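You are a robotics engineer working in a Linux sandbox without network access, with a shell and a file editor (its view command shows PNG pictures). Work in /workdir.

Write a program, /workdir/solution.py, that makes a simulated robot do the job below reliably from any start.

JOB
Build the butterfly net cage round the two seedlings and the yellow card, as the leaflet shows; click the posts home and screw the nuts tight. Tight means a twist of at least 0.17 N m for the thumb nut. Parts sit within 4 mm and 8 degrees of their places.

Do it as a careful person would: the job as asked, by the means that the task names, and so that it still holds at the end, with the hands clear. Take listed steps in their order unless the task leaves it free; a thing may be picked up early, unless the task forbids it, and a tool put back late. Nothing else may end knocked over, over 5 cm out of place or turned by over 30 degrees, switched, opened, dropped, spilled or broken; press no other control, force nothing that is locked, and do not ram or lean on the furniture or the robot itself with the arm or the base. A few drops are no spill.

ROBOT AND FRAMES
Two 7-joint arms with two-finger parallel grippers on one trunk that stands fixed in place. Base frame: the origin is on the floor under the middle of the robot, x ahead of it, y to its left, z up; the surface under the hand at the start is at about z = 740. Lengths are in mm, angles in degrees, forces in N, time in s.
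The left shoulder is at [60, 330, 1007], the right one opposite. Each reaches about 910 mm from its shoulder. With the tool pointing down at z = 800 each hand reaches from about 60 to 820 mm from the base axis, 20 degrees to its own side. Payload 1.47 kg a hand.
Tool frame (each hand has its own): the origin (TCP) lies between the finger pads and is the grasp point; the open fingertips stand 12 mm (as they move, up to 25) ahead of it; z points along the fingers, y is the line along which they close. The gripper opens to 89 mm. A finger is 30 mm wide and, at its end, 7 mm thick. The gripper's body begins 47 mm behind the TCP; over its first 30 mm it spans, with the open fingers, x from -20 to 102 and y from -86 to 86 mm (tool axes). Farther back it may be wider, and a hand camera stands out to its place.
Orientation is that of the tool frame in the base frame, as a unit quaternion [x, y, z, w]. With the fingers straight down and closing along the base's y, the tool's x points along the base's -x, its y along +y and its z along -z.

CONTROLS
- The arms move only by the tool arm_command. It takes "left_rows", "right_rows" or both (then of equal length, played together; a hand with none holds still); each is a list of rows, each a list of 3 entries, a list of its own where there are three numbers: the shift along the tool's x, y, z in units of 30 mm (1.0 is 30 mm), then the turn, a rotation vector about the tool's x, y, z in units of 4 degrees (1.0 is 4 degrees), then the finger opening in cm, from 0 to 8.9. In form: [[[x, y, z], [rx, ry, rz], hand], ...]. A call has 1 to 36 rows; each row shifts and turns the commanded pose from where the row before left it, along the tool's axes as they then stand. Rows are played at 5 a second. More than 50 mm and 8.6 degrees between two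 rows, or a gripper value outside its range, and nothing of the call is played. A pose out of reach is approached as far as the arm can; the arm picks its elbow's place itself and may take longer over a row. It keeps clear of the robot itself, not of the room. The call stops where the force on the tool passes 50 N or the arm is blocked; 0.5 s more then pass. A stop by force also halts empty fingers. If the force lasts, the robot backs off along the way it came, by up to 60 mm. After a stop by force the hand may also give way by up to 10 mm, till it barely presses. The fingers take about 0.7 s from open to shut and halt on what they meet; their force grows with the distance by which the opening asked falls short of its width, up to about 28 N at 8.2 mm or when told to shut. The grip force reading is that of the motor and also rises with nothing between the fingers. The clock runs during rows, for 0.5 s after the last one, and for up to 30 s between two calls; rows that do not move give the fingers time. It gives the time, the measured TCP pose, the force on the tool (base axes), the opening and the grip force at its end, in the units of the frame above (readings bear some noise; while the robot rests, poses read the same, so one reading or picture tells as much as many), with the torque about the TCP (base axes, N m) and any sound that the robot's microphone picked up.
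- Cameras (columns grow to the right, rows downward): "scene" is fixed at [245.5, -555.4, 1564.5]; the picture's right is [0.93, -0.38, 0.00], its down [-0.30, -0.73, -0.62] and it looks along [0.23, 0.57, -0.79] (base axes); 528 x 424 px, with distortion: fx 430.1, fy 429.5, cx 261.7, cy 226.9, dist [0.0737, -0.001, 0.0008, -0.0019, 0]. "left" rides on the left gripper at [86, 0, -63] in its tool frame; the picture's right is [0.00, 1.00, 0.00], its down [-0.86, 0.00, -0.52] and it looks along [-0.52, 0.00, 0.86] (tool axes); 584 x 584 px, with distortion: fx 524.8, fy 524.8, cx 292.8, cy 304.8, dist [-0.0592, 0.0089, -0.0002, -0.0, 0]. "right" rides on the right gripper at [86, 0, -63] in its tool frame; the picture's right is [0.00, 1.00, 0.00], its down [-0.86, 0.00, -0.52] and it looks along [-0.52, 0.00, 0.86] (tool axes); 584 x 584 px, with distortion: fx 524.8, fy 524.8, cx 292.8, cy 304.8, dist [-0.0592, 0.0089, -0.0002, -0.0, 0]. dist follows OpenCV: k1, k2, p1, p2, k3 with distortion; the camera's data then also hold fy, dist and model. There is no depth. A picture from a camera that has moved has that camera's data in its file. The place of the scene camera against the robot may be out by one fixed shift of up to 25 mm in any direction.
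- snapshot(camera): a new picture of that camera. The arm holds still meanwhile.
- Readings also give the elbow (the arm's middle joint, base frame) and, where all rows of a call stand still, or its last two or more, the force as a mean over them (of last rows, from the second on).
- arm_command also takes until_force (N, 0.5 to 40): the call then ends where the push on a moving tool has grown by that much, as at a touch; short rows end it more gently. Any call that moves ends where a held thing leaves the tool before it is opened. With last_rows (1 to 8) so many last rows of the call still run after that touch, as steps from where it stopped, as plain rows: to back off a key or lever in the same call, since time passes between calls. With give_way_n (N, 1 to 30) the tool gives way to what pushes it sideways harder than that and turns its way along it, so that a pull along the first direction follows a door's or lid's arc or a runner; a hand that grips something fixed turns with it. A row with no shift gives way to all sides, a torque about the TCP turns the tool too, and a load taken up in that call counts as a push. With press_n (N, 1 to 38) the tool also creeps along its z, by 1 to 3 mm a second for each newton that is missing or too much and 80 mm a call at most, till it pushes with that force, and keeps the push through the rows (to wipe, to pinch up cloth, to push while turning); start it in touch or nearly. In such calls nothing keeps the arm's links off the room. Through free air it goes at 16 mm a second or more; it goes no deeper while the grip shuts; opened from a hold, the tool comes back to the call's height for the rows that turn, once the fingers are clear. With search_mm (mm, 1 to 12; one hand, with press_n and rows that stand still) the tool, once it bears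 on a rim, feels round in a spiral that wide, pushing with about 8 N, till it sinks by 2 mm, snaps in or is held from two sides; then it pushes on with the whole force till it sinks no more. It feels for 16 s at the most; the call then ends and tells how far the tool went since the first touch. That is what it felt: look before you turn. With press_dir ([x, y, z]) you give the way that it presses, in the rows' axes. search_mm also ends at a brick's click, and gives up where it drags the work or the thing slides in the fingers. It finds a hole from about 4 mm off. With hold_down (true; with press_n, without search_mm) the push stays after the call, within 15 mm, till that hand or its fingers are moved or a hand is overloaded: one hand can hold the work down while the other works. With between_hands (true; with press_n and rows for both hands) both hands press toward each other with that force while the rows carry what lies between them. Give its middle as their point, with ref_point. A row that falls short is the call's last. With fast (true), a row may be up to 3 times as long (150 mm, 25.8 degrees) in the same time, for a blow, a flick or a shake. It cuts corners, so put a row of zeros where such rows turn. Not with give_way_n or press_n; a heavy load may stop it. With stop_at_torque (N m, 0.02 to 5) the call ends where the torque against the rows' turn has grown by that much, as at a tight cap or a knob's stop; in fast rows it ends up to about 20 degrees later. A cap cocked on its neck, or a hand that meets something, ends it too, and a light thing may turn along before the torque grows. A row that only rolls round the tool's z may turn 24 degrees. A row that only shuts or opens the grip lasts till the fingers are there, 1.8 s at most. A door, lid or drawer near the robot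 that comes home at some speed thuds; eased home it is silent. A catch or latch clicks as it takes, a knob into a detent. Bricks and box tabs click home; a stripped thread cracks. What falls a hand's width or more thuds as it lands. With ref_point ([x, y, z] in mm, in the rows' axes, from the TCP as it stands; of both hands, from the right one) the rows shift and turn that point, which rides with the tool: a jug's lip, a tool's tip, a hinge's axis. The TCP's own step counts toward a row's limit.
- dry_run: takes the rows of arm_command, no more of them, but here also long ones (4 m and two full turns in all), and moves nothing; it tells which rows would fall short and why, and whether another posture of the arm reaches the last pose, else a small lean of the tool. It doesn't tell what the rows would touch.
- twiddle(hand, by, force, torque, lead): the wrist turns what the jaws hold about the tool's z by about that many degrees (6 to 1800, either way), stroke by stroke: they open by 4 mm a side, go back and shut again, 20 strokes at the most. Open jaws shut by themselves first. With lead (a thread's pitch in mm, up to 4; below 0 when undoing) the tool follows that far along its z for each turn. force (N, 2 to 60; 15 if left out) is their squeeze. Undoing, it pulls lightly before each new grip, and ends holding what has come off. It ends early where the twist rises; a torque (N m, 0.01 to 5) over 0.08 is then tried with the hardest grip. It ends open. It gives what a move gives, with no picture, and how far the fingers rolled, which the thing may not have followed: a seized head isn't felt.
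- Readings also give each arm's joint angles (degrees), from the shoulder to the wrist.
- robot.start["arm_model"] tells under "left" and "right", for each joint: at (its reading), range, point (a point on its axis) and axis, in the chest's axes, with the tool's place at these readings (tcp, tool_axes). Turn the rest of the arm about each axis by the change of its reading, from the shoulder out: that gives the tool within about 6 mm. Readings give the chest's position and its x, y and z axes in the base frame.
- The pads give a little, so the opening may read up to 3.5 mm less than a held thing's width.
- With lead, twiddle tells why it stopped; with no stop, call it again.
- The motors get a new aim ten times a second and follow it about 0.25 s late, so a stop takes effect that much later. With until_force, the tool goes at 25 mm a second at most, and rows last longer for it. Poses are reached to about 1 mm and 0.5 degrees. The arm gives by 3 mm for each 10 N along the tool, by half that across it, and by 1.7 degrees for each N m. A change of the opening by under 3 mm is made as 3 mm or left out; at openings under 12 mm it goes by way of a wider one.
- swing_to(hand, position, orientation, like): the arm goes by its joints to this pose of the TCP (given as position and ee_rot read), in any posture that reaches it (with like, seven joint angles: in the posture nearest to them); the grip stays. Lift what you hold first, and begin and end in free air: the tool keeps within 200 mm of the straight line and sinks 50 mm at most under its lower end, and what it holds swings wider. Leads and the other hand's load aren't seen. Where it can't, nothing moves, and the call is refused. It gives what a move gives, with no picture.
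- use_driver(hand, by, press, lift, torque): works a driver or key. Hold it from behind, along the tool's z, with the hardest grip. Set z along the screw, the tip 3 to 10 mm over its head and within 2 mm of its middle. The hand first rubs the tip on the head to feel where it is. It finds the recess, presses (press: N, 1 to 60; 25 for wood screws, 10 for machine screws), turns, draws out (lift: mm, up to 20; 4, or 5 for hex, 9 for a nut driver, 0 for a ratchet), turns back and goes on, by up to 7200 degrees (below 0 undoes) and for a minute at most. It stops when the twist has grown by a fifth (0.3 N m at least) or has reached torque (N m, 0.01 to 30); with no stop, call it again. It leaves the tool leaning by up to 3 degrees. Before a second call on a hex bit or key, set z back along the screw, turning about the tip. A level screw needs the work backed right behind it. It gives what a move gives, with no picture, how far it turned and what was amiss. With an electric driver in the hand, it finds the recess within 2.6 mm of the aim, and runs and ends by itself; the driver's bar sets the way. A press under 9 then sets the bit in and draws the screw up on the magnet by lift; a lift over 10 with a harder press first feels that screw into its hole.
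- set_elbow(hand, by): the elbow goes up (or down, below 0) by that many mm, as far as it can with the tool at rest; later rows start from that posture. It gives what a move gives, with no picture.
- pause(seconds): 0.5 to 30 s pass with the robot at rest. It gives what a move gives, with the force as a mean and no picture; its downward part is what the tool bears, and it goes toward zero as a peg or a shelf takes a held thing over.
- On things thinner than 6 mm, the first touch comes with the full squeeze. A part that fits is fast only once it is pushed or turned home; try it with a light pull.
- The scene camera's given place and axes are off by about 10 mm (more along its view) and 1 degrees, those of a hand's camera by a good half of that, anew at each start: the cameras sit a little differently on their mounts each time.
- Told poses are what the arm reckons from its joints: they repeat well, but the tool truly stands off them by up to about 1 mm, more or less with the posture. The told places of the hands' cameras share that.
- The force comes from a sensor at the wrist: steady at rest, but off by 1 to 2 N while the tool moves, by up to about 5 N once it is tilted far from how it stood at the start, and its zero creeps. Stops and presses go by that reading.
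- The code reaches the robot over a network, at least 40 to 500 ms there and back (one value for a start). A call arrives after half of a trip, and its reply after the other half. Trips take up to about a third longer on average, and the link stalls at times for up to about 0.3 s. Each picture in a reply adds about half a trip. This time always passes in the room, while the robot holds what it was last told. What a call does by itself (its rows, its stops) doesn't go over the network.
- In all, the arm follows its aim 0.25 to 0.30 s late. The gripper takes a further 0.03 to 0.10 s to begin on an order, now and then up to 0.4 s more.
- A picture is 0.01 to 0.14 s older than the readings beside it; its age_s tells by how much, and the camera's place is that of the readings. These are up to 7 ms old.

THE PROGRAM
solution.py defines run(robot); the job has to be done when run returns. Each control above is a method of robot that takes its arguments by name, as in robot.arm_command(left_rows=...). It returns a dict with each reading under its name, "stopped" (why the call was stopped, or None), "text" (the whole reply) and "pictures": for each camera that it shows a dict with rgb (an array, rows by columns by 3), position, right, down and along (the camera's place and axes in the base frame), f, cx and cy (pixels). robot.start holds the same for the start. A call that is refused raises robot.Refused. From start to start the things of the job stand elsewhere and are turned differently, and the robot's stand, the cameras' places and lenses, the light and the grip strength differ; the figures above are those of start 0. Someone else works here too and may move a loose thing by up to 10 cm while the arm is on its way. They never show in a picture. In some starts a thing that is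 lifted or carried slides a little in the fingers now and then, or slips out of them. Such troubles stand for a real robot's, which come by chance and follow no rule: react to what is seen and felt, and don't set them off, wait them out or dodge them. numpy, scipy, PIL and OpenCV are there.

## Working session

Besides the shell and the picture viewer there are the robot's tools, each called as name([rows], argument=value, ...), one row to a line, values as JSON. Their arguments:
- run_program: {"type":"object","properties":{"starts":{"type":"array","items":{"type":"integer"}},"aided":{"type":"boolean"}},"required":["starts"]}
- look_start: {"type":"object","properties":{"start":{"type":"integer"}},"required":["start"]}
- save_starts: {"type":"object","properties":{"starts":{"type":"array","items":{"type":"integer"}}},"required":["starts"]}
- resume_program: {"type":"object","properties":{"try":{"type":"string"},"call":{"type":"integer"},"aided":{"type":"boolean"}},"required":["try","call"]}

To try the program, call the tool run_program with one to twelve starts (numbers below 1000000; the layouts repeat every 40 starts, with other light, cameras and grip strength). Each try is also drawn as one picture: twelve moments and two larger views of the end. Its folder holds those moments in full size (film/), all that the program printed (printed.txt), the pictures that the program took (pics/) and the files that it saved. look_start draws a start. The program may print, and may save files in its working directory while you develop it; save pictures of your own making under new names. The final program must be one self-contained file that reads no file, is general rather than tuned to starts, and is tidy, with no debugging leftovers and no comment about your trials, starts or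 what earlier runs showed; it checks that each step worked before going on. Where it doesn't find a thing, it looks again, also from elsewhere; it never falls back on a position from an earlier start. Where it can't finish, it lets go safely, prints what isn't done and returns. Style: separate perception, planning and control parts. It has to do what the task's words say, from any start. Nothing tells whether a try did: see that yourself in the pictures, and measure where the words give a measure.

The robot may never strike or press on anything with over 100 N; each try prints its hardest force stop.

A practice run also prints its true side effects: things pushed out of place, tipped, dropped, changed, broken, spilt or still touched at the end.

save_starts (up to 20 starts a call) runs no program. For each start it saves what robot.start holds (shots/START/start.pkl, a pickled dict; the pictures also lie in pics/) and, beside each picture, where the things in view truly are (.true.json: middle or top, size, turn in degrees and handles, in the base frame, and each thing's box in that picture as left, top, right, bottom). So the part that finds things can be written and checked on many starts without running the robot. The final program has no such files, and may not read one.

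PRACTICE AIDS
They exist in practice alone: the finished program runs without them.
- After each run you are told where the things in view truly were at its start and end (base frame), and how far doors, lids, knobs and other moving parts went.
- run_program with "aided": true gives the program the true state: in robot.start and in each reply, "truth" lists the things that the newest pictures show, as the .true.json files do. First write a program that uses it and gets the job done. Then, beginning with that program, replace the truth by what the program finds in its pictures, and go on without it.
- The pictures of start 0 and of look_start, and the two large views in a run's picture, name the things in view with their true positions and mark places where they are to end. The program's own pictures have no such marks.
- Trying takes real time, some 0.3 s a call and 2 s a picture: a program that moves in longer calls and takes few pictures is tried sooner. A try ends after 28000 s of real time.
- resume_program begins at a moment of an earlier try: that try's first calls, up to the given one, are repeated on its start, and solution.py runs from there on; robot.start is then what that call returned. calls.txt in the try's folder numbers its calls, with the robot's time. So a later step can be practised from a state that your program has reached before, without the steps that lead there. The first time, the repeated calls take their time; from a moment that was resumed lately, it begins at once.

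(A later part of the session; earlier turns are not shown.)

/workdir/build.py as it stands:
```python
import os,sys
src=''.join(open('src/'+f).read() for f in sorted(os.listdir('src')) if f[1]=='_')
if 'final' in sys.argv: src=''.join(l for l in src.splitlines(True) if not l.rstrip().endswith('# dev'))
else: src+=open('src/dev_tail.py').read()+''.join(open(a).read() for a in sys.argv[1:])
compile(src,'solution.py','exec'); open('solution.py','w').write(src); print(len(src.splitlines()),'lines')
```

run_program(starts=[107,133,150,109], aided=true)

```text
start 107: the program ran to its end; ended at 2621 s after 1422 calls; force stops 0; side effects: none; picture: runs/040_start107/film.png
truly, at the start (base frame, mm): yellow pest card middle [539.0, -285.0, 789.0], turned -90.0 degrees; cauliflower seedling middle [514.0, 247.0, 794.0], turned 89.0 degrees; cauliflower seedling middle [442.0, 555.0, 763.0], turned 32.0 degrees; long net panel middle [679.0, -190.0, 799.0], turned -90.0 degrees; long net panel middle [624.0, -190.0, 799.0], turned -90.0 degrees; short net panel middle [569.0, -155.0, 799.0], turned -90.0 degrees; short net panel middle [514.0, -155.0, 799.0], turned -90.0 degrees; net roof middle [629.0, 355.0, 771.0], turned -90.0 degrees; corner post middle [429.0, -90.0, 814.0], turned -90.0 degrees; corner post middle [429.0, -155.0, 814.0], turned -90.0 degrees; corner post middle [429.0, -220.0, 814.0], turned -90.0 degrees; corner post middle [429.0, -285.0, 814.0], turned -90.0 degrees; thumb nut middle [385.0, 229.0, 757.0], turned -2.0 degrees; thumb nut middle [388.0, 178.0, 757.0], turned 174.0 degrees; thumb nut middle [405.0, 430.0, 757.0], turned -150.0 degrees; thumb nut middle [406.0, 525.0, 752.0], turned 150.0 degrees
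truly, at the end (base frame, mm): yellow pest card middle [573.0, 84.0, 794.0], turned 179.0 degrees; cauliflower seedling middle [573.0, 34.0, 799.0], turned 40.0 degrees; cauliflower seedling middle [575.0, 129.0, 799.0], turned 60.0 degrees; long net panel middle [512.0, 82.0, 817.0], turned -91.0 degrees; long net panel middle [633.0, 81.0, 817.0], turned -91.0 degrees; short net panel middle [574.0, 177.0, 817.0], turned -1.0 degrees; short net panel middle [571.0, -13.0, 817.0], turned -1.0 degrees; net roof middle [574.0, 81.0, 881.0], turned -91.0 degrees; corner post middle [634.0, 176.0, 820.0], turned 0.0 degrees; corner post middle [514.0, 177.0, 820.0], turned -90.0 degrees; corner post middle [512.0, -13.0, 820.0], turned -90.0 degrees; thumb nut middle [634.0, 176.0, 880.0], turned 54.0 degrees; thumb nut middle [512.0, -13.0, 880.0], turned 127.0 degrees; thumb nut middle [514.0, 177.0, 879.0], turned -87.0 degrees
Trying again: dropped on purpose.
Planning again: a corner post is not where it was.
Planning again: a thumb nut is not where it was.
Trying again: the robot refused swing_to: it found no way there; nothing moved.
The cage is built.

start 133: the program ran to its end; ended at 581 s after 323 calls; force stops 0; side effects: none; picture: runs/040_start133/film.png
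truly, at the start (base frame, mm): yellow pest card middle [539.0, -435.0, 789.0], turned -90.0 degrees; cauliflower seedling middle [480.0, 109.0, 794.0], turned -80.0 degrees; cauliflower seedling middle [407.0, 228.0, 794.0], turned -126.0 degrees; long net panel middle [679.0, -340.0, 799.0], turned -90.0 degrees; long net panel middle [624.0, -340.0, 799.0], turned -90.0 degrees; short net panel middle [569.0, -305.0, 799.0], turned -90.0 degrees; short net panel middle [514.0, -305.0, 799.0], turned -90.0 degrees; net roof middle [629.0, 205.0, 771.0], turned -90.0 degrees; corner post middle [429.0, -240.0, 814.0], turned -90.0 degrees; corner post middle [429.0, -305.0, 814.0], turned -90.0 degrees; corner post middle [429.0, -370.0, 814.0], turned -90.0 degrees; corner post middle [429.0, -435.0, 814.0], turned -90.0 degrees; thumb nut middle [359.0, -44.0, 750.0], turned -9.0 degrees; thumb nut middle [411.0, 333.0, 757.0], turned -83.0 degrees; thumb nut middle [480.0, 374.0, 750.0], turned 0.0 degrees; thumb nut middle [360.0, 67.0, 751.0], turned -42.0 degrees
truly, at the end (base frame, mm): yellow pest card middle [563.0, -72.0, 794.0], turned 0.0 degrees; cauliflower seedling middle [563.0, -24.0, 799.0], turned -65.0 degrees; cauliflower seedling middle [564.0, -119.0, 799.0], turned -170.0 degrees; long net panel middle [679.0, -340.0, 799.0], turned -90.0 degrees; long net panel middle [624.0, -340.0, 799.0], turned -90.0 degrees; short net panel middle [569.0, -305.0, 799.0], turned -90.0 degrees; short net panel middle [514.0, -305.0, 799.0], turned -90.0 degrees; net roof middle [629.0, 205.0, 771.0], turned -90.0 degrees; corner post middle [429.0, -240.0, 814.0], turned -90.0 degrees; corner post middle [429.0, -305.0, 814.0], turned -90.0 degrees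; corner post middle [429.0, -370.0, 814.0], turned -90.0 degrees; corner post middle [429.0, -435.0, 814.0], turned -90.0 degrees; thumb nut middle [358.0, -44.0, 750.0], turned -9.0 degrees; thumb nut middle [411.0, 333.0, 757.0], turned -83.0 degrees; thumb nut middle [404.0, -150.0, 757.0], turned 167.0 degrees; thumb nut middle [405.0, 110.0, 757.0], turned 68.0 degrees
Trying again: no thumb nut can be got at.
Trying again: no thumb nut can be got at.
Trying again: no thumb nut can be got at.
Trying again: no thumb nut can be got at.
Giving up: a step does not succeed.
Not done: 4 x corner post, 2 x short panel, 2 x long panel, 1 x roof, 4 x thumb nut.

start 150: the program ran to its end; ended at 2196 s after 1182 calls; force stops 1, the hardest at 50 N; side effects: none; picture: runs/040_start150/film.png
truly, at the start (base frame, mm): yellow pest card middle [439.0, -335.0, 789.0], turned -90.0 degrees; cauliflower seedling middle [346.0, 217.0, 794.0], turned 159.0 degrees; cauliflower seedling middle [343.0, 355.0, 794.0], turned -174.0 degrees; long net panel middle [579.0, -240.0, 799.0], turned -90.0 degrees; long net panel middle [524.0, -240.0, 799.0], turned -90.0 degrees; short net panel middle [469.0, -205.0, 799.0], turned -90.0 degrees; short net panel middle [414.0, -205.0, 799.0], turned -90.0 degrees; net roof middle [529.0, 305.0, 771.0], turned -90.0 degrees; corner post middle [329.0, -140.0, 814.0], turned -90.0 degrees; corner post middle [329.0, -205.0, 814.0], turned -90.0 degrees; corner post middle [329.0, -270.0, 814.0], turned -90.0 degrees; corner post middle [329.0, -335.0, 814.0], turned -90.0 degrees; thumb nut middle [274.0, 114.0, 757.0], turned 78.0 degrees; thumb nut middle [260.0, 338.0, 751.0], turned -103.0 degrees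; thumb nut middle [322.0, 458.0, 757.0], turned -47.0 degrees; thumb nut middle [280.0, 248.0, 757.0], turned 4.0 degrees
truly, at the end (base frame, mm): yellow pest card middle [470.0, 33.0, 794.0], turned -4.0 degrees; cauliflower seedling middle [473.0, 80.0, 799.0], turned 155.0 degrees; cauliflower seedling middle [468.0, -14.0, 799.0], turned 123.0 degrees; long net panel middle [410.0, 36.0, 817.0], turned -94.0 degrees; long net panel middle [529.0, 30.0, 817.0], turned -94.0 degrees; short net panel middle [464.0, -61.0, 817.0], turned -4.0 degrees; short net panel middle [475.0, 129.0, 817.0], turned -4.0 degrees; net roof middle [470.0, 33.0, 881.0], turned -94.0 degrees; corner post middle [524.0, -66.0, 820.0], turned -94.0 degrees; corner post middle [404.0, -58.0, 820.0], turned -93.0 degrees; corner post middle [536.0, 124.0, 820.0], turned -4.0 degrees; corner post middle [416.0, 132.0, 820.0], turned -3.0 degrees; thumb nut middle [416.0, 132.0, 880.0], turned 74.0 degrees; thumb nut middle [536.0, 124.0, 880.0], turned 115.0 degrees; thumb nut middle [524.0, -66.0, 880.0], turned -160.0 degrees; thumb nut middle [404.0, -58.0, 879.0], turned -130.0 degrees
Trying again: dropped on purpose.
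The cage is built.

start 109: the program ran to its end; ended at 2169 s after 1129 calls; force stops 0; side effects: none; picture: runs/040_start109/film.png
truly, at the start (base frame, mm): yellow pest card middle [489.0, -385.0, 789.0], turned -90.0 degrees; cauliflower seedling middle [439.0, 170.0, 794.0], turned -90.0 degrees; cauliflower seedling middle [335.0, 465.0, 764.0], turned -3.0 degrees; long net panel middle [629.0, -290.0, 799.0], turned -90.0 degrees; long net panel middle [574.0, -290.0, 799.0], turned -90.0 degrees; short net panel middle [519.0, -255.0, 799.0], turned -90.0 degrees; short net panel middle [464.0, -255.0, 799.0], turned -90.0 degrees; net roof middle [579.0, 255.0, 771.0], turned -90.0 degrees; corner post middle [379.0, -190.0, 814.0], turned -90.0 degrees; corner post middle [379.0, -255.0, 814.0], turned -90.0 degrees; corner post middle [379.0, -320.0, 814.0], turned -90.0 degrees; corner post middle [379.0, -385.0, 814.0], turned -90.0 degrees; thumb nut middle [322.0, 171.0, 757.0], turned -80.0 degrees; thumb nut middle [333.0, 49.0, 757.0], turned 94.0 degrees; thumb nut middle [461.0, 382.0, 757.0], turned 55.0 degrees; thumb nut middle [332.0, 296.0, 757.0], turned -107.0 degrees
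truly, at the end (base frame, mm): yellow pest card middle [518.0, -14.0, 794.0], turned -2.0 degrees; cauliflower seedling middle [517.0, -64.0, 799.0], turned -123.0 degrees; cauliflower seedling middle [520.0, 30.0, 799.0], turned 167.0 degrees; long net panel middle [459.0, -16.0, 817.0], turned -92.0 degrees; long net panel middle [577.0, -19.0, 817.0], turned -92.0 degrees; short net panel middle [514.0, -111.0, 818.0], turned 178.0 degrees; short net panel middle [522.0, 78.0, 817.0], turned 178.0 degrees; net roof middle [518.0, -17.0, 881.0], turned -92.0 degrees; corner post middle [582.0, 75.0, 820.0], turned -2.0 degrees; corner post middle [454.0, -110.0, 820.0], turned -92.0 degrees; corner post middle [462.0, 80.0, 820.0], turned -2.0 degrees; thumb nut middle [582.0, 75.0, 880.0], turned -102.0 degrees; thumb nut middle [574.0, -114.0, 880.0], turned -6.0 degrees; thumb nut middle [454.0, -110.0, 880.0], turned -60.0 degrees; thumb nut middle [462.0, 80.0, 879.0], turned -152.0 degrees
Trying again: dropped on purpose.
The cage is built.
```

```bash
cd /workdir && cat > seg.py <<'E'
# python3 seg.py run from to : log lines between call numbers
import sys,glob,re
for l in open(glob.glob('runs/'+sys.argv[1]+'*/log.txt')[0]):
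    m=re.match(r'#(\d+) ',l)
    if m and int(sys.argv[2])<=int(m[1])<=int(sys.argv[3]) and ' stroke ' not in l: print(re.sub(r'  +',' ',l.rstrip())[:170])
E
sed -i "s/elif k in('lowered','searched','pushed','pressed')/elif k in('lowered','searched','pushed','pressed','poked')/" sm.py; python3 sm.py 040_start107 040_start109 040_start150 | grep -v tighten | cut -c1-230; grep -h "tight " runs/040*/log.txt | awk '{printf $5" "}'; echo; python3 seg.py 040_start133 275 400
```

```text
== 040_start107
#86 card R c0.4 l0: lo-0.7
#131 seedling L c-0.2 l0: lo0.4 seat(0.54 0.31/14|-0.3 -0. 0.5)
#167 seedling L c5.6 l59: held(0.90|-3.3 -0.3 -0.9|-0.2 1.8 -0.) lo1.0
#208 seedling R c-0.2 l0: lo0.1
#250 nut L c8.3 l38: lo0.3
#283 nut R c1.7 l60: lo7.2
#322 post L c-0.1 l0: lo1.9 pu-4.0
#355 post L c-0.1 l0: THUD !!dropped on purpose
#390 post L c-0.1 l0: lo1.3 pu-4.0
#427 post R c0.2 l0: cage(0.59 0.46/49|-0.2 0.1 0.1) lo1.4 pu-2.3 !!right [-129. -52. 126. 48. 44. 109. 14.] 0
#470 post L c1.5 l53: held(0.71|13.7 -0.2 -0.5|-0.1 -12.4 0.) lo0.9
#499 post R c-0.1 l0: !!a corner post is not where it was
#527 post L c1.9 l46: held(0.98|2.2 -0.2 -0.8|-0.1 -1.5 0.) lo1.1
#563 post R c-0.1 l0: lo-0.8 pu-5.2 cage(0.80 0.71/249|1.8 2.8 0.1)
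#604 panel L c1.0 l0: po87.6 lo13.2
#642 panel L c1.3 l8: po88.6 lo15.6
#693 panel R c1.2 l22: po88.1 lo-0.3
#733 panel R c0.4 l0: po89.0 lo-0.5
#778 roof L c0.0 l0: lo1.5
#1189 nut R c0.1 l8: !!a thumb nut is not where it was
#1218 nut L c4.4 l45: lo1.3 !!the robot refused swing_to: it found no way there; nothing moved
#1256 nut R c1.8 l60: lo6.0
== 040_start109
#86 card R c0.4 l0: lo0.1
#122 seedling L c-0.2 l0: lo0.1 seat(0.42 0.40/11|0.1 -0.6 -0.)
#160 seedling L c1.5 l35: lo1.4
#202 seedling R c-0.2 l0: lo0.6 seat(0.57 0.38/16|0.2 -0. 0.7)
#237 post L c-0.1 l0: !!left [-96. -55. 129. 51. 40. 88. -43.] 0 lo2.1 pu-3.6
#278 post R c-0.1 l0: !!dropped on purpose
#330 post L c-0.1 l0: lo2.2 pu-4.0
#366 post L c0.3 l15: lo1.6 pu-0.0
#412 post R c-0.2 l0: lo0.4 pu-4.8 cage(0.85 0.71/327|1.6 3.2 -0.4)
#447 panel R c1.2 l0: held(0.89|0. 0. -3.7|-0.1 0.1 -0.) po88.0 lo13.2
#492 panel R c1.2 l0: po88.0 lo13.3
#534 panel R c0.5 l0: po89.0 lo-0.1
#566 panel R c0.5 l0: held(0.58|-0.2 0. 2.4|0.1 0.6 -0.3) po87.9 lo2.0
#620 roof L c0.0 l0: lo1.4
== 040_start150
#86 card R c0.5 l0: lo-0.2
#124 seedling R c-0.2 l0: lo1.0 seat(0.69 0.49/18|-0.1 -0.1 0.4)
#154 seedling L c-0.2 l0: lo0.2 seat(0.64 0.54/18|0.2 -0.4 -0.1)
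#192 nut R c5.4 l9: !!right [-86. -66. 124. 45. 46. 81. 40.] 0 lo0.8
#241 post L c-0.1 l0: lo1.1 pu-4.8
#276 post L c-0.1 l0: THUD !!dropped on purpose
#308 post L c-0.1 l0: lo1.6 pu-4.7
#355 post R c-0.1 l0: lo0.5 pu-4.8
#396 post L c-0.1 l0: lo1.6 pu-4.3
#438 panel L c0.9 l0: po88.3 lo14.7
#484 panel L c1.0 l0: po87.9 lo13.5
#528 panel R c0.4 l0: held(0.89|0.2 -0.1 3.|0.1 -0. 0.) po87.9 lo2.6
#578 panel R c0.4 l0: held(0.76|0.6 0. 3.1|0. 0.5 -0.2) cage(0.52 0.49/36|0. -0.1 -0.2) held(0.69|0.6 0.1 3.1|-0. 0.5 -0.4) po88.3 lo3.5 pr1.9
#634 roof L c0.0 l0: lo1.6
0.22 0.24 0.24 0.24 0.22 0.22 0.23 0.30 0.22 0.25 0.23 0.26 
#289 t434 examined twice thumb nut [0.91 0.87/78] [-0.9 -0.3 -0.2] 44.16
#289 t434 MISHAP no thumb nut can be got at
#300 t477 examined twice thumb nut [0.92 0.86/79] [-0.1 0.3 -0.1] 43.50
#300 t477 MISHAP no thumb nut can be got at
#311 t521 examined twice thumb nut [0.92 0.87/79] [ 0.2 -0.1 0.2] 44.29
#311 t521 MISHAP no thumb nut can be got at
#322 t563 examined twice thumb nut [0.92 0.87/79] [-0.2 -0. -0.2] 43.73
#322 t563 MISHAP no thumb nut can be got at
```

```bash
cd /workdir && python3 build.py && wc -l src/*.py solution.py && ls | head -100
```

```text
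2202 lines
   107 src/a_head.py
   298 src/b_kit.py
    95 src/c_0scene.py
   234 src/c_edges.py
    64 src/d_locate.py
   166 src/d_mfind.py
    55 src/d_nheld.py
    60 src/dev_collect.py
    32 src/dev_tail.py
   328 src/e_plan.py
   211 src/f_control.py
   612 src/g_job.py
  2202 solution.py
  4464 total
build.py
cal_all.py
cals.pkl
dd.py
dev.py
dm.py
ed.py
f.py
kv.py
lib0.py
lib1.py
mkres.py
mont.py
o.txt
o1.txt
o2.txt
p1.py
p2.py
p3.py
p4.py
p5.py
pics
pl.py
reach.py
runs
seg.py
shots
sm.py
solution.py
src
src_bak1
src_bak2
src_bak3
src_bak4
start0
t1.py
t10.py
t11.py
t12.py
t13.py
t14.py
t15.py
t16.py
t17.py
t18.py
t19.py
t2.py
t20.py
t21.py
t22.py
t23.py
t24.py
t25.py
t26.py
t27.py
t28.py
t29.py
t3.py
t30.py
t31.py
t32.py
t33.py
t34.py
t35.py
t36.py
t37.py
t38.py
t39.py
t4.py
t40.py
t41.py
t42.py
t5.py
t6.py
t7.py
t8.py
t9.py
tab.py
tab2.py
ts.py
v
v.png
x1.py
x_b1.py
x_b2.py
x_drop.py
x_hook.py
x_near.py
x_shallow.py
x_tw.py
```

```bash
cd /workdir && cat src/a_head.py src/b_kit.py
```

```text
"""Build the butterfly net cage round the two seedlings and the yellow card.

The file has six parts: geometry, the kit (shapes and seats), perception (hand cameras),
planning (grasps and paths), control (arms) and the job (the leaflet's steps).
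Lengths are in mm, angles in degrees, forces in N. A pose is a 4 x 4 matrix.
"""
import itertools
from dataclasses import dataclass, field, replace
from functools import cached_property, lru_cache

import cv2
import numpy as np
from scipy import ndimage
from scipy.spatial.transform import Rotation


# ======================================================================================
# Geometry
# ======================================================================================

LAST, DEBUG = {}, False  # dev
UP = np.array([0.0, 0.0, 1.0])
TOOL_DOWN = np.diag([-1.0, 1.0, -1.0, 1.0])


def shift(x=0.0, y=0.0, z=0.0):
    pose = np.eye(4)
    pose[:3, 3] = x, y, z
    return pose


def turn(x=0.0, y=0.0, z=0.0):
    """The pose of a turn about the origin, given as a rotation vector."""
    pose = np.eye(4)
    pose[:3, :3] = cv2.Rodrigues(np.radians(np.array([x, y, z], float)))[0]
    return pose


def inverse(pose):
    result = np.eye(4)
    result[:3, :3] = pose[:3, :3].T
    result[:3, 3] = -pose[:3, :3].T @ pose[:3, 3]
    return result


def rigid(pose):
    """A pose rid of rounding errors."""
    return shift(*pose[:3, 3]) @ turn(*turn_of(pose))


def apply(pose, points):
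    return np.asarray(points, float) @ pose[:3, :3].T + pose[:3, 3]


def place_of(pose):
    return pose[:3, 3]


def turn_of(pose):
    """The rotation vector of a pose."""
    return np.degrees(Rotation.from_matrix(pose[:3, :3]).as_rotvec())


def turned_about(point, rotation, pose):
    """The pose after a turn (rotation vector) about a point."""
    return shift(*point) @ turn(*rotation) @ shift(*-np.asarray(point, float)) @ pose


def heading(vector):
    return np.degrees(np.arctan2(vector[1], vector[0]))


def angle_between(first, second):
    return np.degrees(np.arctan2(np.linalg.norm(np.cross(first, second)), np.dot(first, second)))


def tilt_of(pose):
    return angle_between(pose[:3, 2], UP)


def wrapped(angle, period=360.0):
    return (angle + period / 2) % period - period / 2


def unit(vectors):
    return vectors / np.maximum(np.linalg.norm(vectors, axis=-1, keepdims=True), 1e-9)


def distance(first, second):
    """How far apart the origins of two poses are."""
    return float(np.linalg.norm(place_of(first) - place_of(second)))


def swing_between(first, second):
    """The rotation vector of the shortest turn from one direction to another."""
    return unit(np.cross(first, second)) * angle_between(first, second)


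def attitude(yaw, lean=0.0):
    """A tool pointing down. At yaw 180 its camera is on the +x side; a lean below 0 raises it."""
    return turn(z=yaw) @ turn(y=-lean) @ TOOL_DOWN


def yaw_and_swing(tool):
    """Split a tool's orientation into a yaw about the vertical and a swing away from it."""
    swing = swing_between(-UP, tool[:3, 2])
    return heading((turn(*-swing) @ tool @ TOOL_DOWN)[:3, 0]), swing


# ======================================================================================
# The kit: shapes of the parts and of the hand, and the parts' seats on the base
# ======================================================================================

def oblong(length, width, x=0.0, y=0.0):
    return np.array([[1, 1], [-1, 1], [-1, -1], [1, -1]]) * [length / 2, width / 2] + [x, y]


def circle(diameter, x=0.0, y=0.0, sides=20):
    angles = np.arange(sides) * 2 * np.pi / sides
    return np.column_stack([np.cos(angles), np.sin(angles)]) * diameter / 2 + [x, y]


def level(ring, z):
    return np.column_stack([ring, np.full(len(ring), float(z))])


class Solid:
    """A convex prism or frustum along z. One without a tint is in the way, but hides nothing."""

    def __init__(self, ring, low, high, tint=None, top_ring=None):
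        self.tint = tint
        self.bottom, self.top = level(ring, low), level(ring if top_ring is None else top_ring, high)
        self.corners = np.vstack([self.bottom, self.top])
        self.sides = unit(np.cross(np.roll(self.bottom, -1, 0) - self.bottom, self.top - self.bottom))
        self.planes = np.vstack([np.column_stack([self.sides, -np.sum(self.sides * self.bottom, 1)]),
                                 [0, 0, 1, -high], [0, 0, -1, low]])

    def skin(self, spacing):
        """Points all over the surface."""
        def between(first, second):
            count = int(np.ceil(np.linalg.norm(first - second, axis=-1).max() / spacing)) + 1
            return np.linspace(first, second, count).reshape(-1, 3)

        faces = []
        for i in range(len(self.sides)):
            count = int(np.ceil(max(np.linalg.norm(ring[i - 1] - ring[i])
                                    for ring in (self.bottom, self.top)) / spacing)) + 1
            low, high = (np.linspace(ring[i - 1], ring[i], count) for ring in (self.bottom, self.top))
            faces += [between(low, high), between(low, self.bottom.mean(0) + 0 * low),
                      between(high, self.top.mean(0) + 0 * high)]
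        points = np.vstack(faces)
        return points[np.unique(np.round(points / (0.5 * spacing)), axis=0, return_index=True)[1]]


class Shape:
    """Solids, and edge points that can be found in pictures.

    An edge point shows when just one of its two faces looks at the camera. Its tint names the
    mix of colours that is higher on the inner side of the edge.
    """

    def __init__(self, spacing=4.0):
        self.spacing = spacing
        self.solids = []
        self.edges = np.zeros((0, 5, 3))      # point, tangent, outward, first face, second face
        self.tints = np.zeros(0, dtype=object)
        self.owners = np.zeros(0, dtype=int)

    @cached_property
    def box(self):
        corners = np.vstack([solid.corners for solid in self.solids])
        low, high = corners.min(0), corners.max(0)
        return Solid(oblong(*(high - low)[:2], *(high + low)[:2] / 2), low[2], high[2])

    @cached_property
    def skin(self):
        return np.vstack([solid.skin(3.0 if np.ptp(solid.corners, axis=0).max() < 50 else 7.0)
                          for solid in self.solids])

    def add_edge(self, start, end, outward, tint, faces=(UP, -UP), owner=-1, trim=1.0):
        start, end = np.asarray(start, float), np.asarray(end, float)
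        length = np.linalg.norm(end - start)
        count = max(1, int(round(length / self.spacing)))
        trim = min(trim, length / 4)
        tangent = (end - start) / length
        steps = trim + (np.arange(count) + 0.5) / count * (length - 2 * trim)
        rows = [[start + step * tangent, tangent, outward, *faces] for step in steps]
        self.edges = np.concatenate([self.edges, np.array(rows, float)])
        self.tints = np.concatenate([self.tints, [tint] * count])
        self.owners = np.concatenate([self.owners, [owner] * count])

    def add_solid(self, ring, low, high, tint=None, top_ring=None, outline=""):
        """Outline says which of the solid's edges are looked for: sides, top, bottom."""
        solid = Solid(ring, low, high, tint, top_ring)
        for i, side in enumerate(solid.sides):
            j = (i + 1) % len(solid.sides)
            for name, start, end, other in (("sides", solid.bottom[j], solid.top[j], solid.sides[j]),
                                            ("top", solid.top[i], solid.top[j], UP),
                                            ("bottom", solid.bottom[i], solid.bottom[j], -UP)):
                if name in outline:
                    self.add_edge(start, end, side + other, tint, (side, other), len(self.solids))
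        self.solids.append(solid)
        return self

    def add_patch(self, ring, z, tint, trim=1.0):
        """A hole or a spot of another colour on a level face."""
        points = level(ring, z)
        for start, end in zip(points, np.roll(points, -1, 0)):
            self.add_edge(start, end, unit(np.cross(end - start, UP)), tint, trim=trim)
        return self

    def add_cross_edges(self, length, width, z, tint, outward=1, faces=lambda end: (end, -UP)):
        """Short edges across both ends of a sheet, with points enough to count."""
        for x, y in itertools.product((-length / 2, length / 2), np.linspace(-0.25, 0.25, 4) * width):
            end = np.array([np.sign(x), 0, 0])
            self.add_edge((x, y - 0.1, z), (x, y + 0.1, z), outward * end - 0.2 * UP, tint, faces(end))
        return self

    def add_strip(self, length, width, z, tint):
        """The narrow top of a sheet."""
        return self.add_cross_edges(length, width, z, tint, faces=lambda end: (UP, -UP)).add_patch(oblong(length, width), z, tint)


ALL_EDGES = "sides top bottom"
CORNERS = [(x, y) for x in (-95.0, 95.0) for y in (-60.0, 60.0)]
BASE_HEIGHT, BOARD_HEIGHT = 18.0, 10.0
SINK = 13.0                       # depth of the slot and the recesses
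PEG, POST_BODY, STUD = 11.5, 100.0, 15.5
CARD_HEIGHT, POT_HEIGHT, PANEL_HEIGHT, ROOF_PLATE, KNOB_TOP, NUT_HEIGHT = 78.0, 47.0, 99.0, 4.0, 25.0, 15.0


def base_shape():
    """Origin in the middle of the top face, x along the long side. Parts have theirs at the foot."""
    shape = Shape(4.0).add_solid(oblong(230, 160), -BASE_HEIGHT, 0, "dark")
    top = level(oblong(230, 160), 0)
    for start, end in zip(top, np.roll(top, -1, 0)):
        side = unit(np.cross(end - start, UP))
        shape.add_edge(start, end, side, "dark", (UP, side), 0, trim=10)
        shape.add_edge(start, end, side, "light", (UP, 0.15 * UP - side), 0, trim=10)
    shape.spacing = 3.0
    for x, y in CORNERS:
        shape.add_patch(oblong(14.4, 14.4, x, y), 0, "dark")
    for x in (-47, 47):
        shape.add_patch(circle(40.7, x, sides=36), 0, "dark")
    return shape.add_patch(oblong(3.9, 46), 0, "dark")


def card_shape(held=False):
    shape = Shape(3.0).add_solid(oblong(45, 3), 4.8, CARD_HEIGHT, "yellow", outline="sides")
    shape.add_solid(oblong(37, 3), 0, 4.8, "yellow", oblong(45, 3)).add_cross_edges(45, 3, 4.8, "yellow")
    if held:
        return shape.add_cross_edges(45, 3, CARD_HEIGHT, "white")
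    return shape.add_strip(45, 3, CARD_HEIGHT, "bright")


def seedling_shape():
    shape = Shape(3.0)
    shape.add_solid(circle(34, sides=36), 0, POT_HEIGHT - 4, "clay", circle(48, sides=36), "sides bottom")
    shape.add_solid(circle(51, sides=36), POT_HEIGHT - 4, POT_HEIGHT, "clay", outline="top bottom")
    return shape.add_solid(circle(30, sides=12), 60, 88, None, circle(58, sides=12))


def post_shape():
    shape = Shape(3.0).add_solid(oblong(13.6, 13.6), 0, PEG, "green", outline="sides bottom")
    shape.add_solid(oblong(11, 11), PEG, PEG + POST_BODY, "green")
    for x, y in oblong(13.8, 13.8):
        shape.add_solid(oblong(8.2, 8.2, x, y), PEG, PEG + POST_BODY, "green", outline=ALL_EDGES)
    return shape.add_solid(circle(6, sides=12), PEG + POST_BODY, PEG + POST_BODY + STUD, "dark")


def panel_shape(length):
    shape = Shape(4.0).add_solid(oblong(length, 4), 0, PANEL_HEIGHT - 8, "white")
    shape.add_solid(oblong(length, 4), PANEL_HEIGHT - 8, PANEL_HEIGHT, "white", oblong(length - 5, 4))
    return shape.add_strip(length - 5, 4, PANEL_HEIGHT, "white")


def held_panel_shape(length):
    """A panel as the hand that holds it sees it: edge on, with the seams of its frame."""
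    shape = Shape(4.0).add_solid(oblong(length, 4), 4, PANEL_HEIGHT - 8, "white", outline="sides")
    shape.add_solid(oblong(length, 4), PANEL_HEIGHT - 8, PANEL_HEIGHT, "white", oblong(length - 5, 4), "sides")
    shape.add_patch(oblong(length - 5, 4), PANEL_HEIGHT, "white").add_cross_edges(length, 4, 4, "white")
    for outward in (1, -1):
        shape.add_cross_edges(length - 22.2 + 0.4 * outward, 4, PANEL_HEIGHT, "dark", outward, lambda end: (UP, -UP))
    return shape


def roof_shape():
    shape = Shape(5.0).add_solid(oblong(218, 148), 0, ROOF_PLATE, "white")
    shape.add_patch(oblong(218, 148), ROOF_PLATE, "white", trim=8)
    for x in (-45.9, 45.9):
        shape.add_patch(oblong(73.3, 95.4, x), ROOF_PLATE, "dark")
    for x, y in CORNERS:
        shape.add_patch(circle(7.5, x, y, sides=10), ROOF_PLATE, "dark")
    return shape.add_solid(circle(24.6), KNOB_TOP - 12, KNOB_TOP, "green", outline="sides top")


def nut_shape():
    shape = Shape(2.0).add_solid(circle(14.6), 0, 4, "dark", outline="sides bottom")
    shape.add_solid(circle(24.3, sides=30), 4, NUT_HEIGHT, "dark", outline=ALL_EDGES)
    for z in (0, NUT_HEIGHT):
        shape.add_patch(circle(6.3, sides=12), z, "dark")
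    return shape


def block(ring, low, high):
    return Shape().add_solid(ring, low, high, "dark")


@dataclass(frozen=True, eq=False)
class Look:
    """How a part that stands or lies in some way looks from above."""
    mark: str                   # the colour that gives it away,
    outline: np.ndarray         # the area that has this colour
    height: float               # and that area's height over the ground
    period: float               # the least turn that leaves the outline the same; 0 if round
    poses: tuple                # the part's possible poses, from the ground under the outline
    hole: np.ndarray = None


@dataclass(frozen=True, eq=False)
class Kind:
    name: str
    shape: Shape
    period: float               # the least turn about its axis that leaves it the same; 0 if round
    middle: float               # the height of its middle
    looks: tuple
    holder: Shape = None        # what it stands in before it is used
    held_shape: Shape = None    # its shape from close by, if more of it shows then


def tumbled(middle, height, tilts):
    """Poses of a part that is tilted in any direction, with its middle at a height."""
    return tuple(shift(z=height) @ turn(z=yaw) @ turn(y=tilt) @ shift(z=-middle)
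                 for tilt in tilts for yaw in range(0, 360, 30 if 0 < tilt < 180 else 360))


def panel_kind(name, length):
    look = Look("white", oblong(length - 5, 4), PANEL_HEIGHT, 180, (shift(),))
    return Kind(name, panel_shape(length), 180, 50, (look,), block(oblong(length + 8, 12), 0, 22),
                held_panel_shape(length))


BASE = Kind("base", base_shape(), 180, 0, (Look("wood", oblong(230, 160), BASE_HEIGHT, 180, (shift(z=BASE_HEIGHT),)),))
CARD = Kind("yellow card", card_shape(), 180, 39,
            (Look("yellow", oblong(45, 4), 55, 180, (shift(),)),), block(oblong(53, 11), 0, 22), card_shape(held=True))
SEEDLING = Kind("seedling", seedling_shape(), 0, 26, (
    Look("clay", circle(52), POT_HEIGHT, 0, (shift(),), circle(44)),
    Look("clay", np.array([[23, 25], [-23, 17], [-23, -17], [23, -25]]), 22, 360,
         (shift(2, 0, 21) @ turn(y=80) @ shift(z=-26),))))
POST = Kind("corner post", post_shape(), 90, 62, (
    Look("green", oblong(22, 22), PEG + POST_BODY, 90, (shift(z=1),)),
    Look("green", oblong(POST_BODY + 4, 22), 18, 180,
         tuple(shift(z=11) @ turn(z=yaw) @ turn(y=90) @ shift(z=-60) for yaw in (0, 180)))), block(oblong(25, 25), -1, 15))
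PANELS = SHORT_PANEL, LONG_PANEL = panel_kind("short panel", 108), panel_kind("long panel", 178)
ROOF = Kind("roof", roof_shape(), 180, 2, (Look("white", oblong(218, 148), 12, 180, (shift(z=8), shift()), oblong(165, 95)),),
            block(oblong(12, 174, 68), -8, 0).add_solid(oblong(12, 174, -68), -8, 0, "dark"))
NUT = Kind("thumb nut", nut_shape(), 0, 9,
           (Look("grey", circle(23), 11, 0, (shift(), *tumbled(9, 10, (25, 55, 90, 135, 180)))),))

LEAFLET = [                     # what goes where on the base, in the order of the leaflet's steps
    (CARD, [shift(z=-SINK) @ turn(z=90)]),
    (SEEDLING, [shift(x, 0, -SINK) for x in (-47, 47)]),
    (POST, [shift(x, y, -PEG) for x, y in CORNERS]),
    (SHORT_PANEL, [shift(x) @ turn(z=90) for x in (-95, 95)]),
    (LONG_PANEL, [shift(0, y) for y in (-60, 60)]),
    (ROOF, [shift(z=POST_BODY)]),
    (NUT, [shift(x, y, POST_BODY + ROOF_PLATE) for x, y in CORNERS]),
]


def tip_depth(opening):
    """How far the fingertips stand ahead of the TCP."""
    return np.sqrt(55.0 ** 2 - (opening / 2 - 9) ** 2) - 29.6


@lru_cache(maxsize=None)
def hand_shape(opening):
    """The hand in the tool's frame, at an opening in whole mm."""
    shape, tip = Shape(), tip_depth(opening)
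    for side in (1, -1):
        def across(length, inner, outer):
            return oblong(length, outer - inner, 0, side * (opening + inner + outer) / 2)

        shape.add_solid(across(32, 0, 7), tip - 4, tip, "dark", across(26, 0, 7))
        shape.add_solid(across(32, 0, 7), tip - 48, tip - 4, "dark")
        shape.add_solid(across(15, 7, 15), tip - 48, tip - 9, "dark")
        shape.add_solid(across(36, 0, 43), tip - 72, tip - 42, "dark", across(32, 0, 20))
    shape.add_solid(oblong(36, 86 + opening), -77, -47)
    shape.add_solid(oblong(70, 94), -220, -47)
    shape.add_solid(oblong(70, 60, 68), -100, -47)
    return shape.add_solid(oblong(24, 60, -42), -125, -78)


def finger_outline(opening):
    """The edges of half-open fingers that the hand's own camera sees."""
    shape = Shape(1.0)
    for side in (1, -1):
        def point(x, y, z):
            return x, side * (opening / 2 + y), tip_depth(opening) + z

        shape.add_edge(point(15.45, 2, -2.2), point(15.45, 6.6, -2.2), UP, "dark", trim=0.5)
        shape.add_edge(point(15.95, 6.91, -6.66), point(15.95, 6.91, -17.66), (0, side, 0), "dark")
        shape.add_edge(point(5.5, 10.9, -9.31), point(5.5, 13.1, -9.31), UP, "dark", trim=0.5)
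        shape.add_edge(point(7.23, 14.13, -14.66), point(7.23, 14.13, -32.66), (0, side, 0), "dark")
    return shape
```

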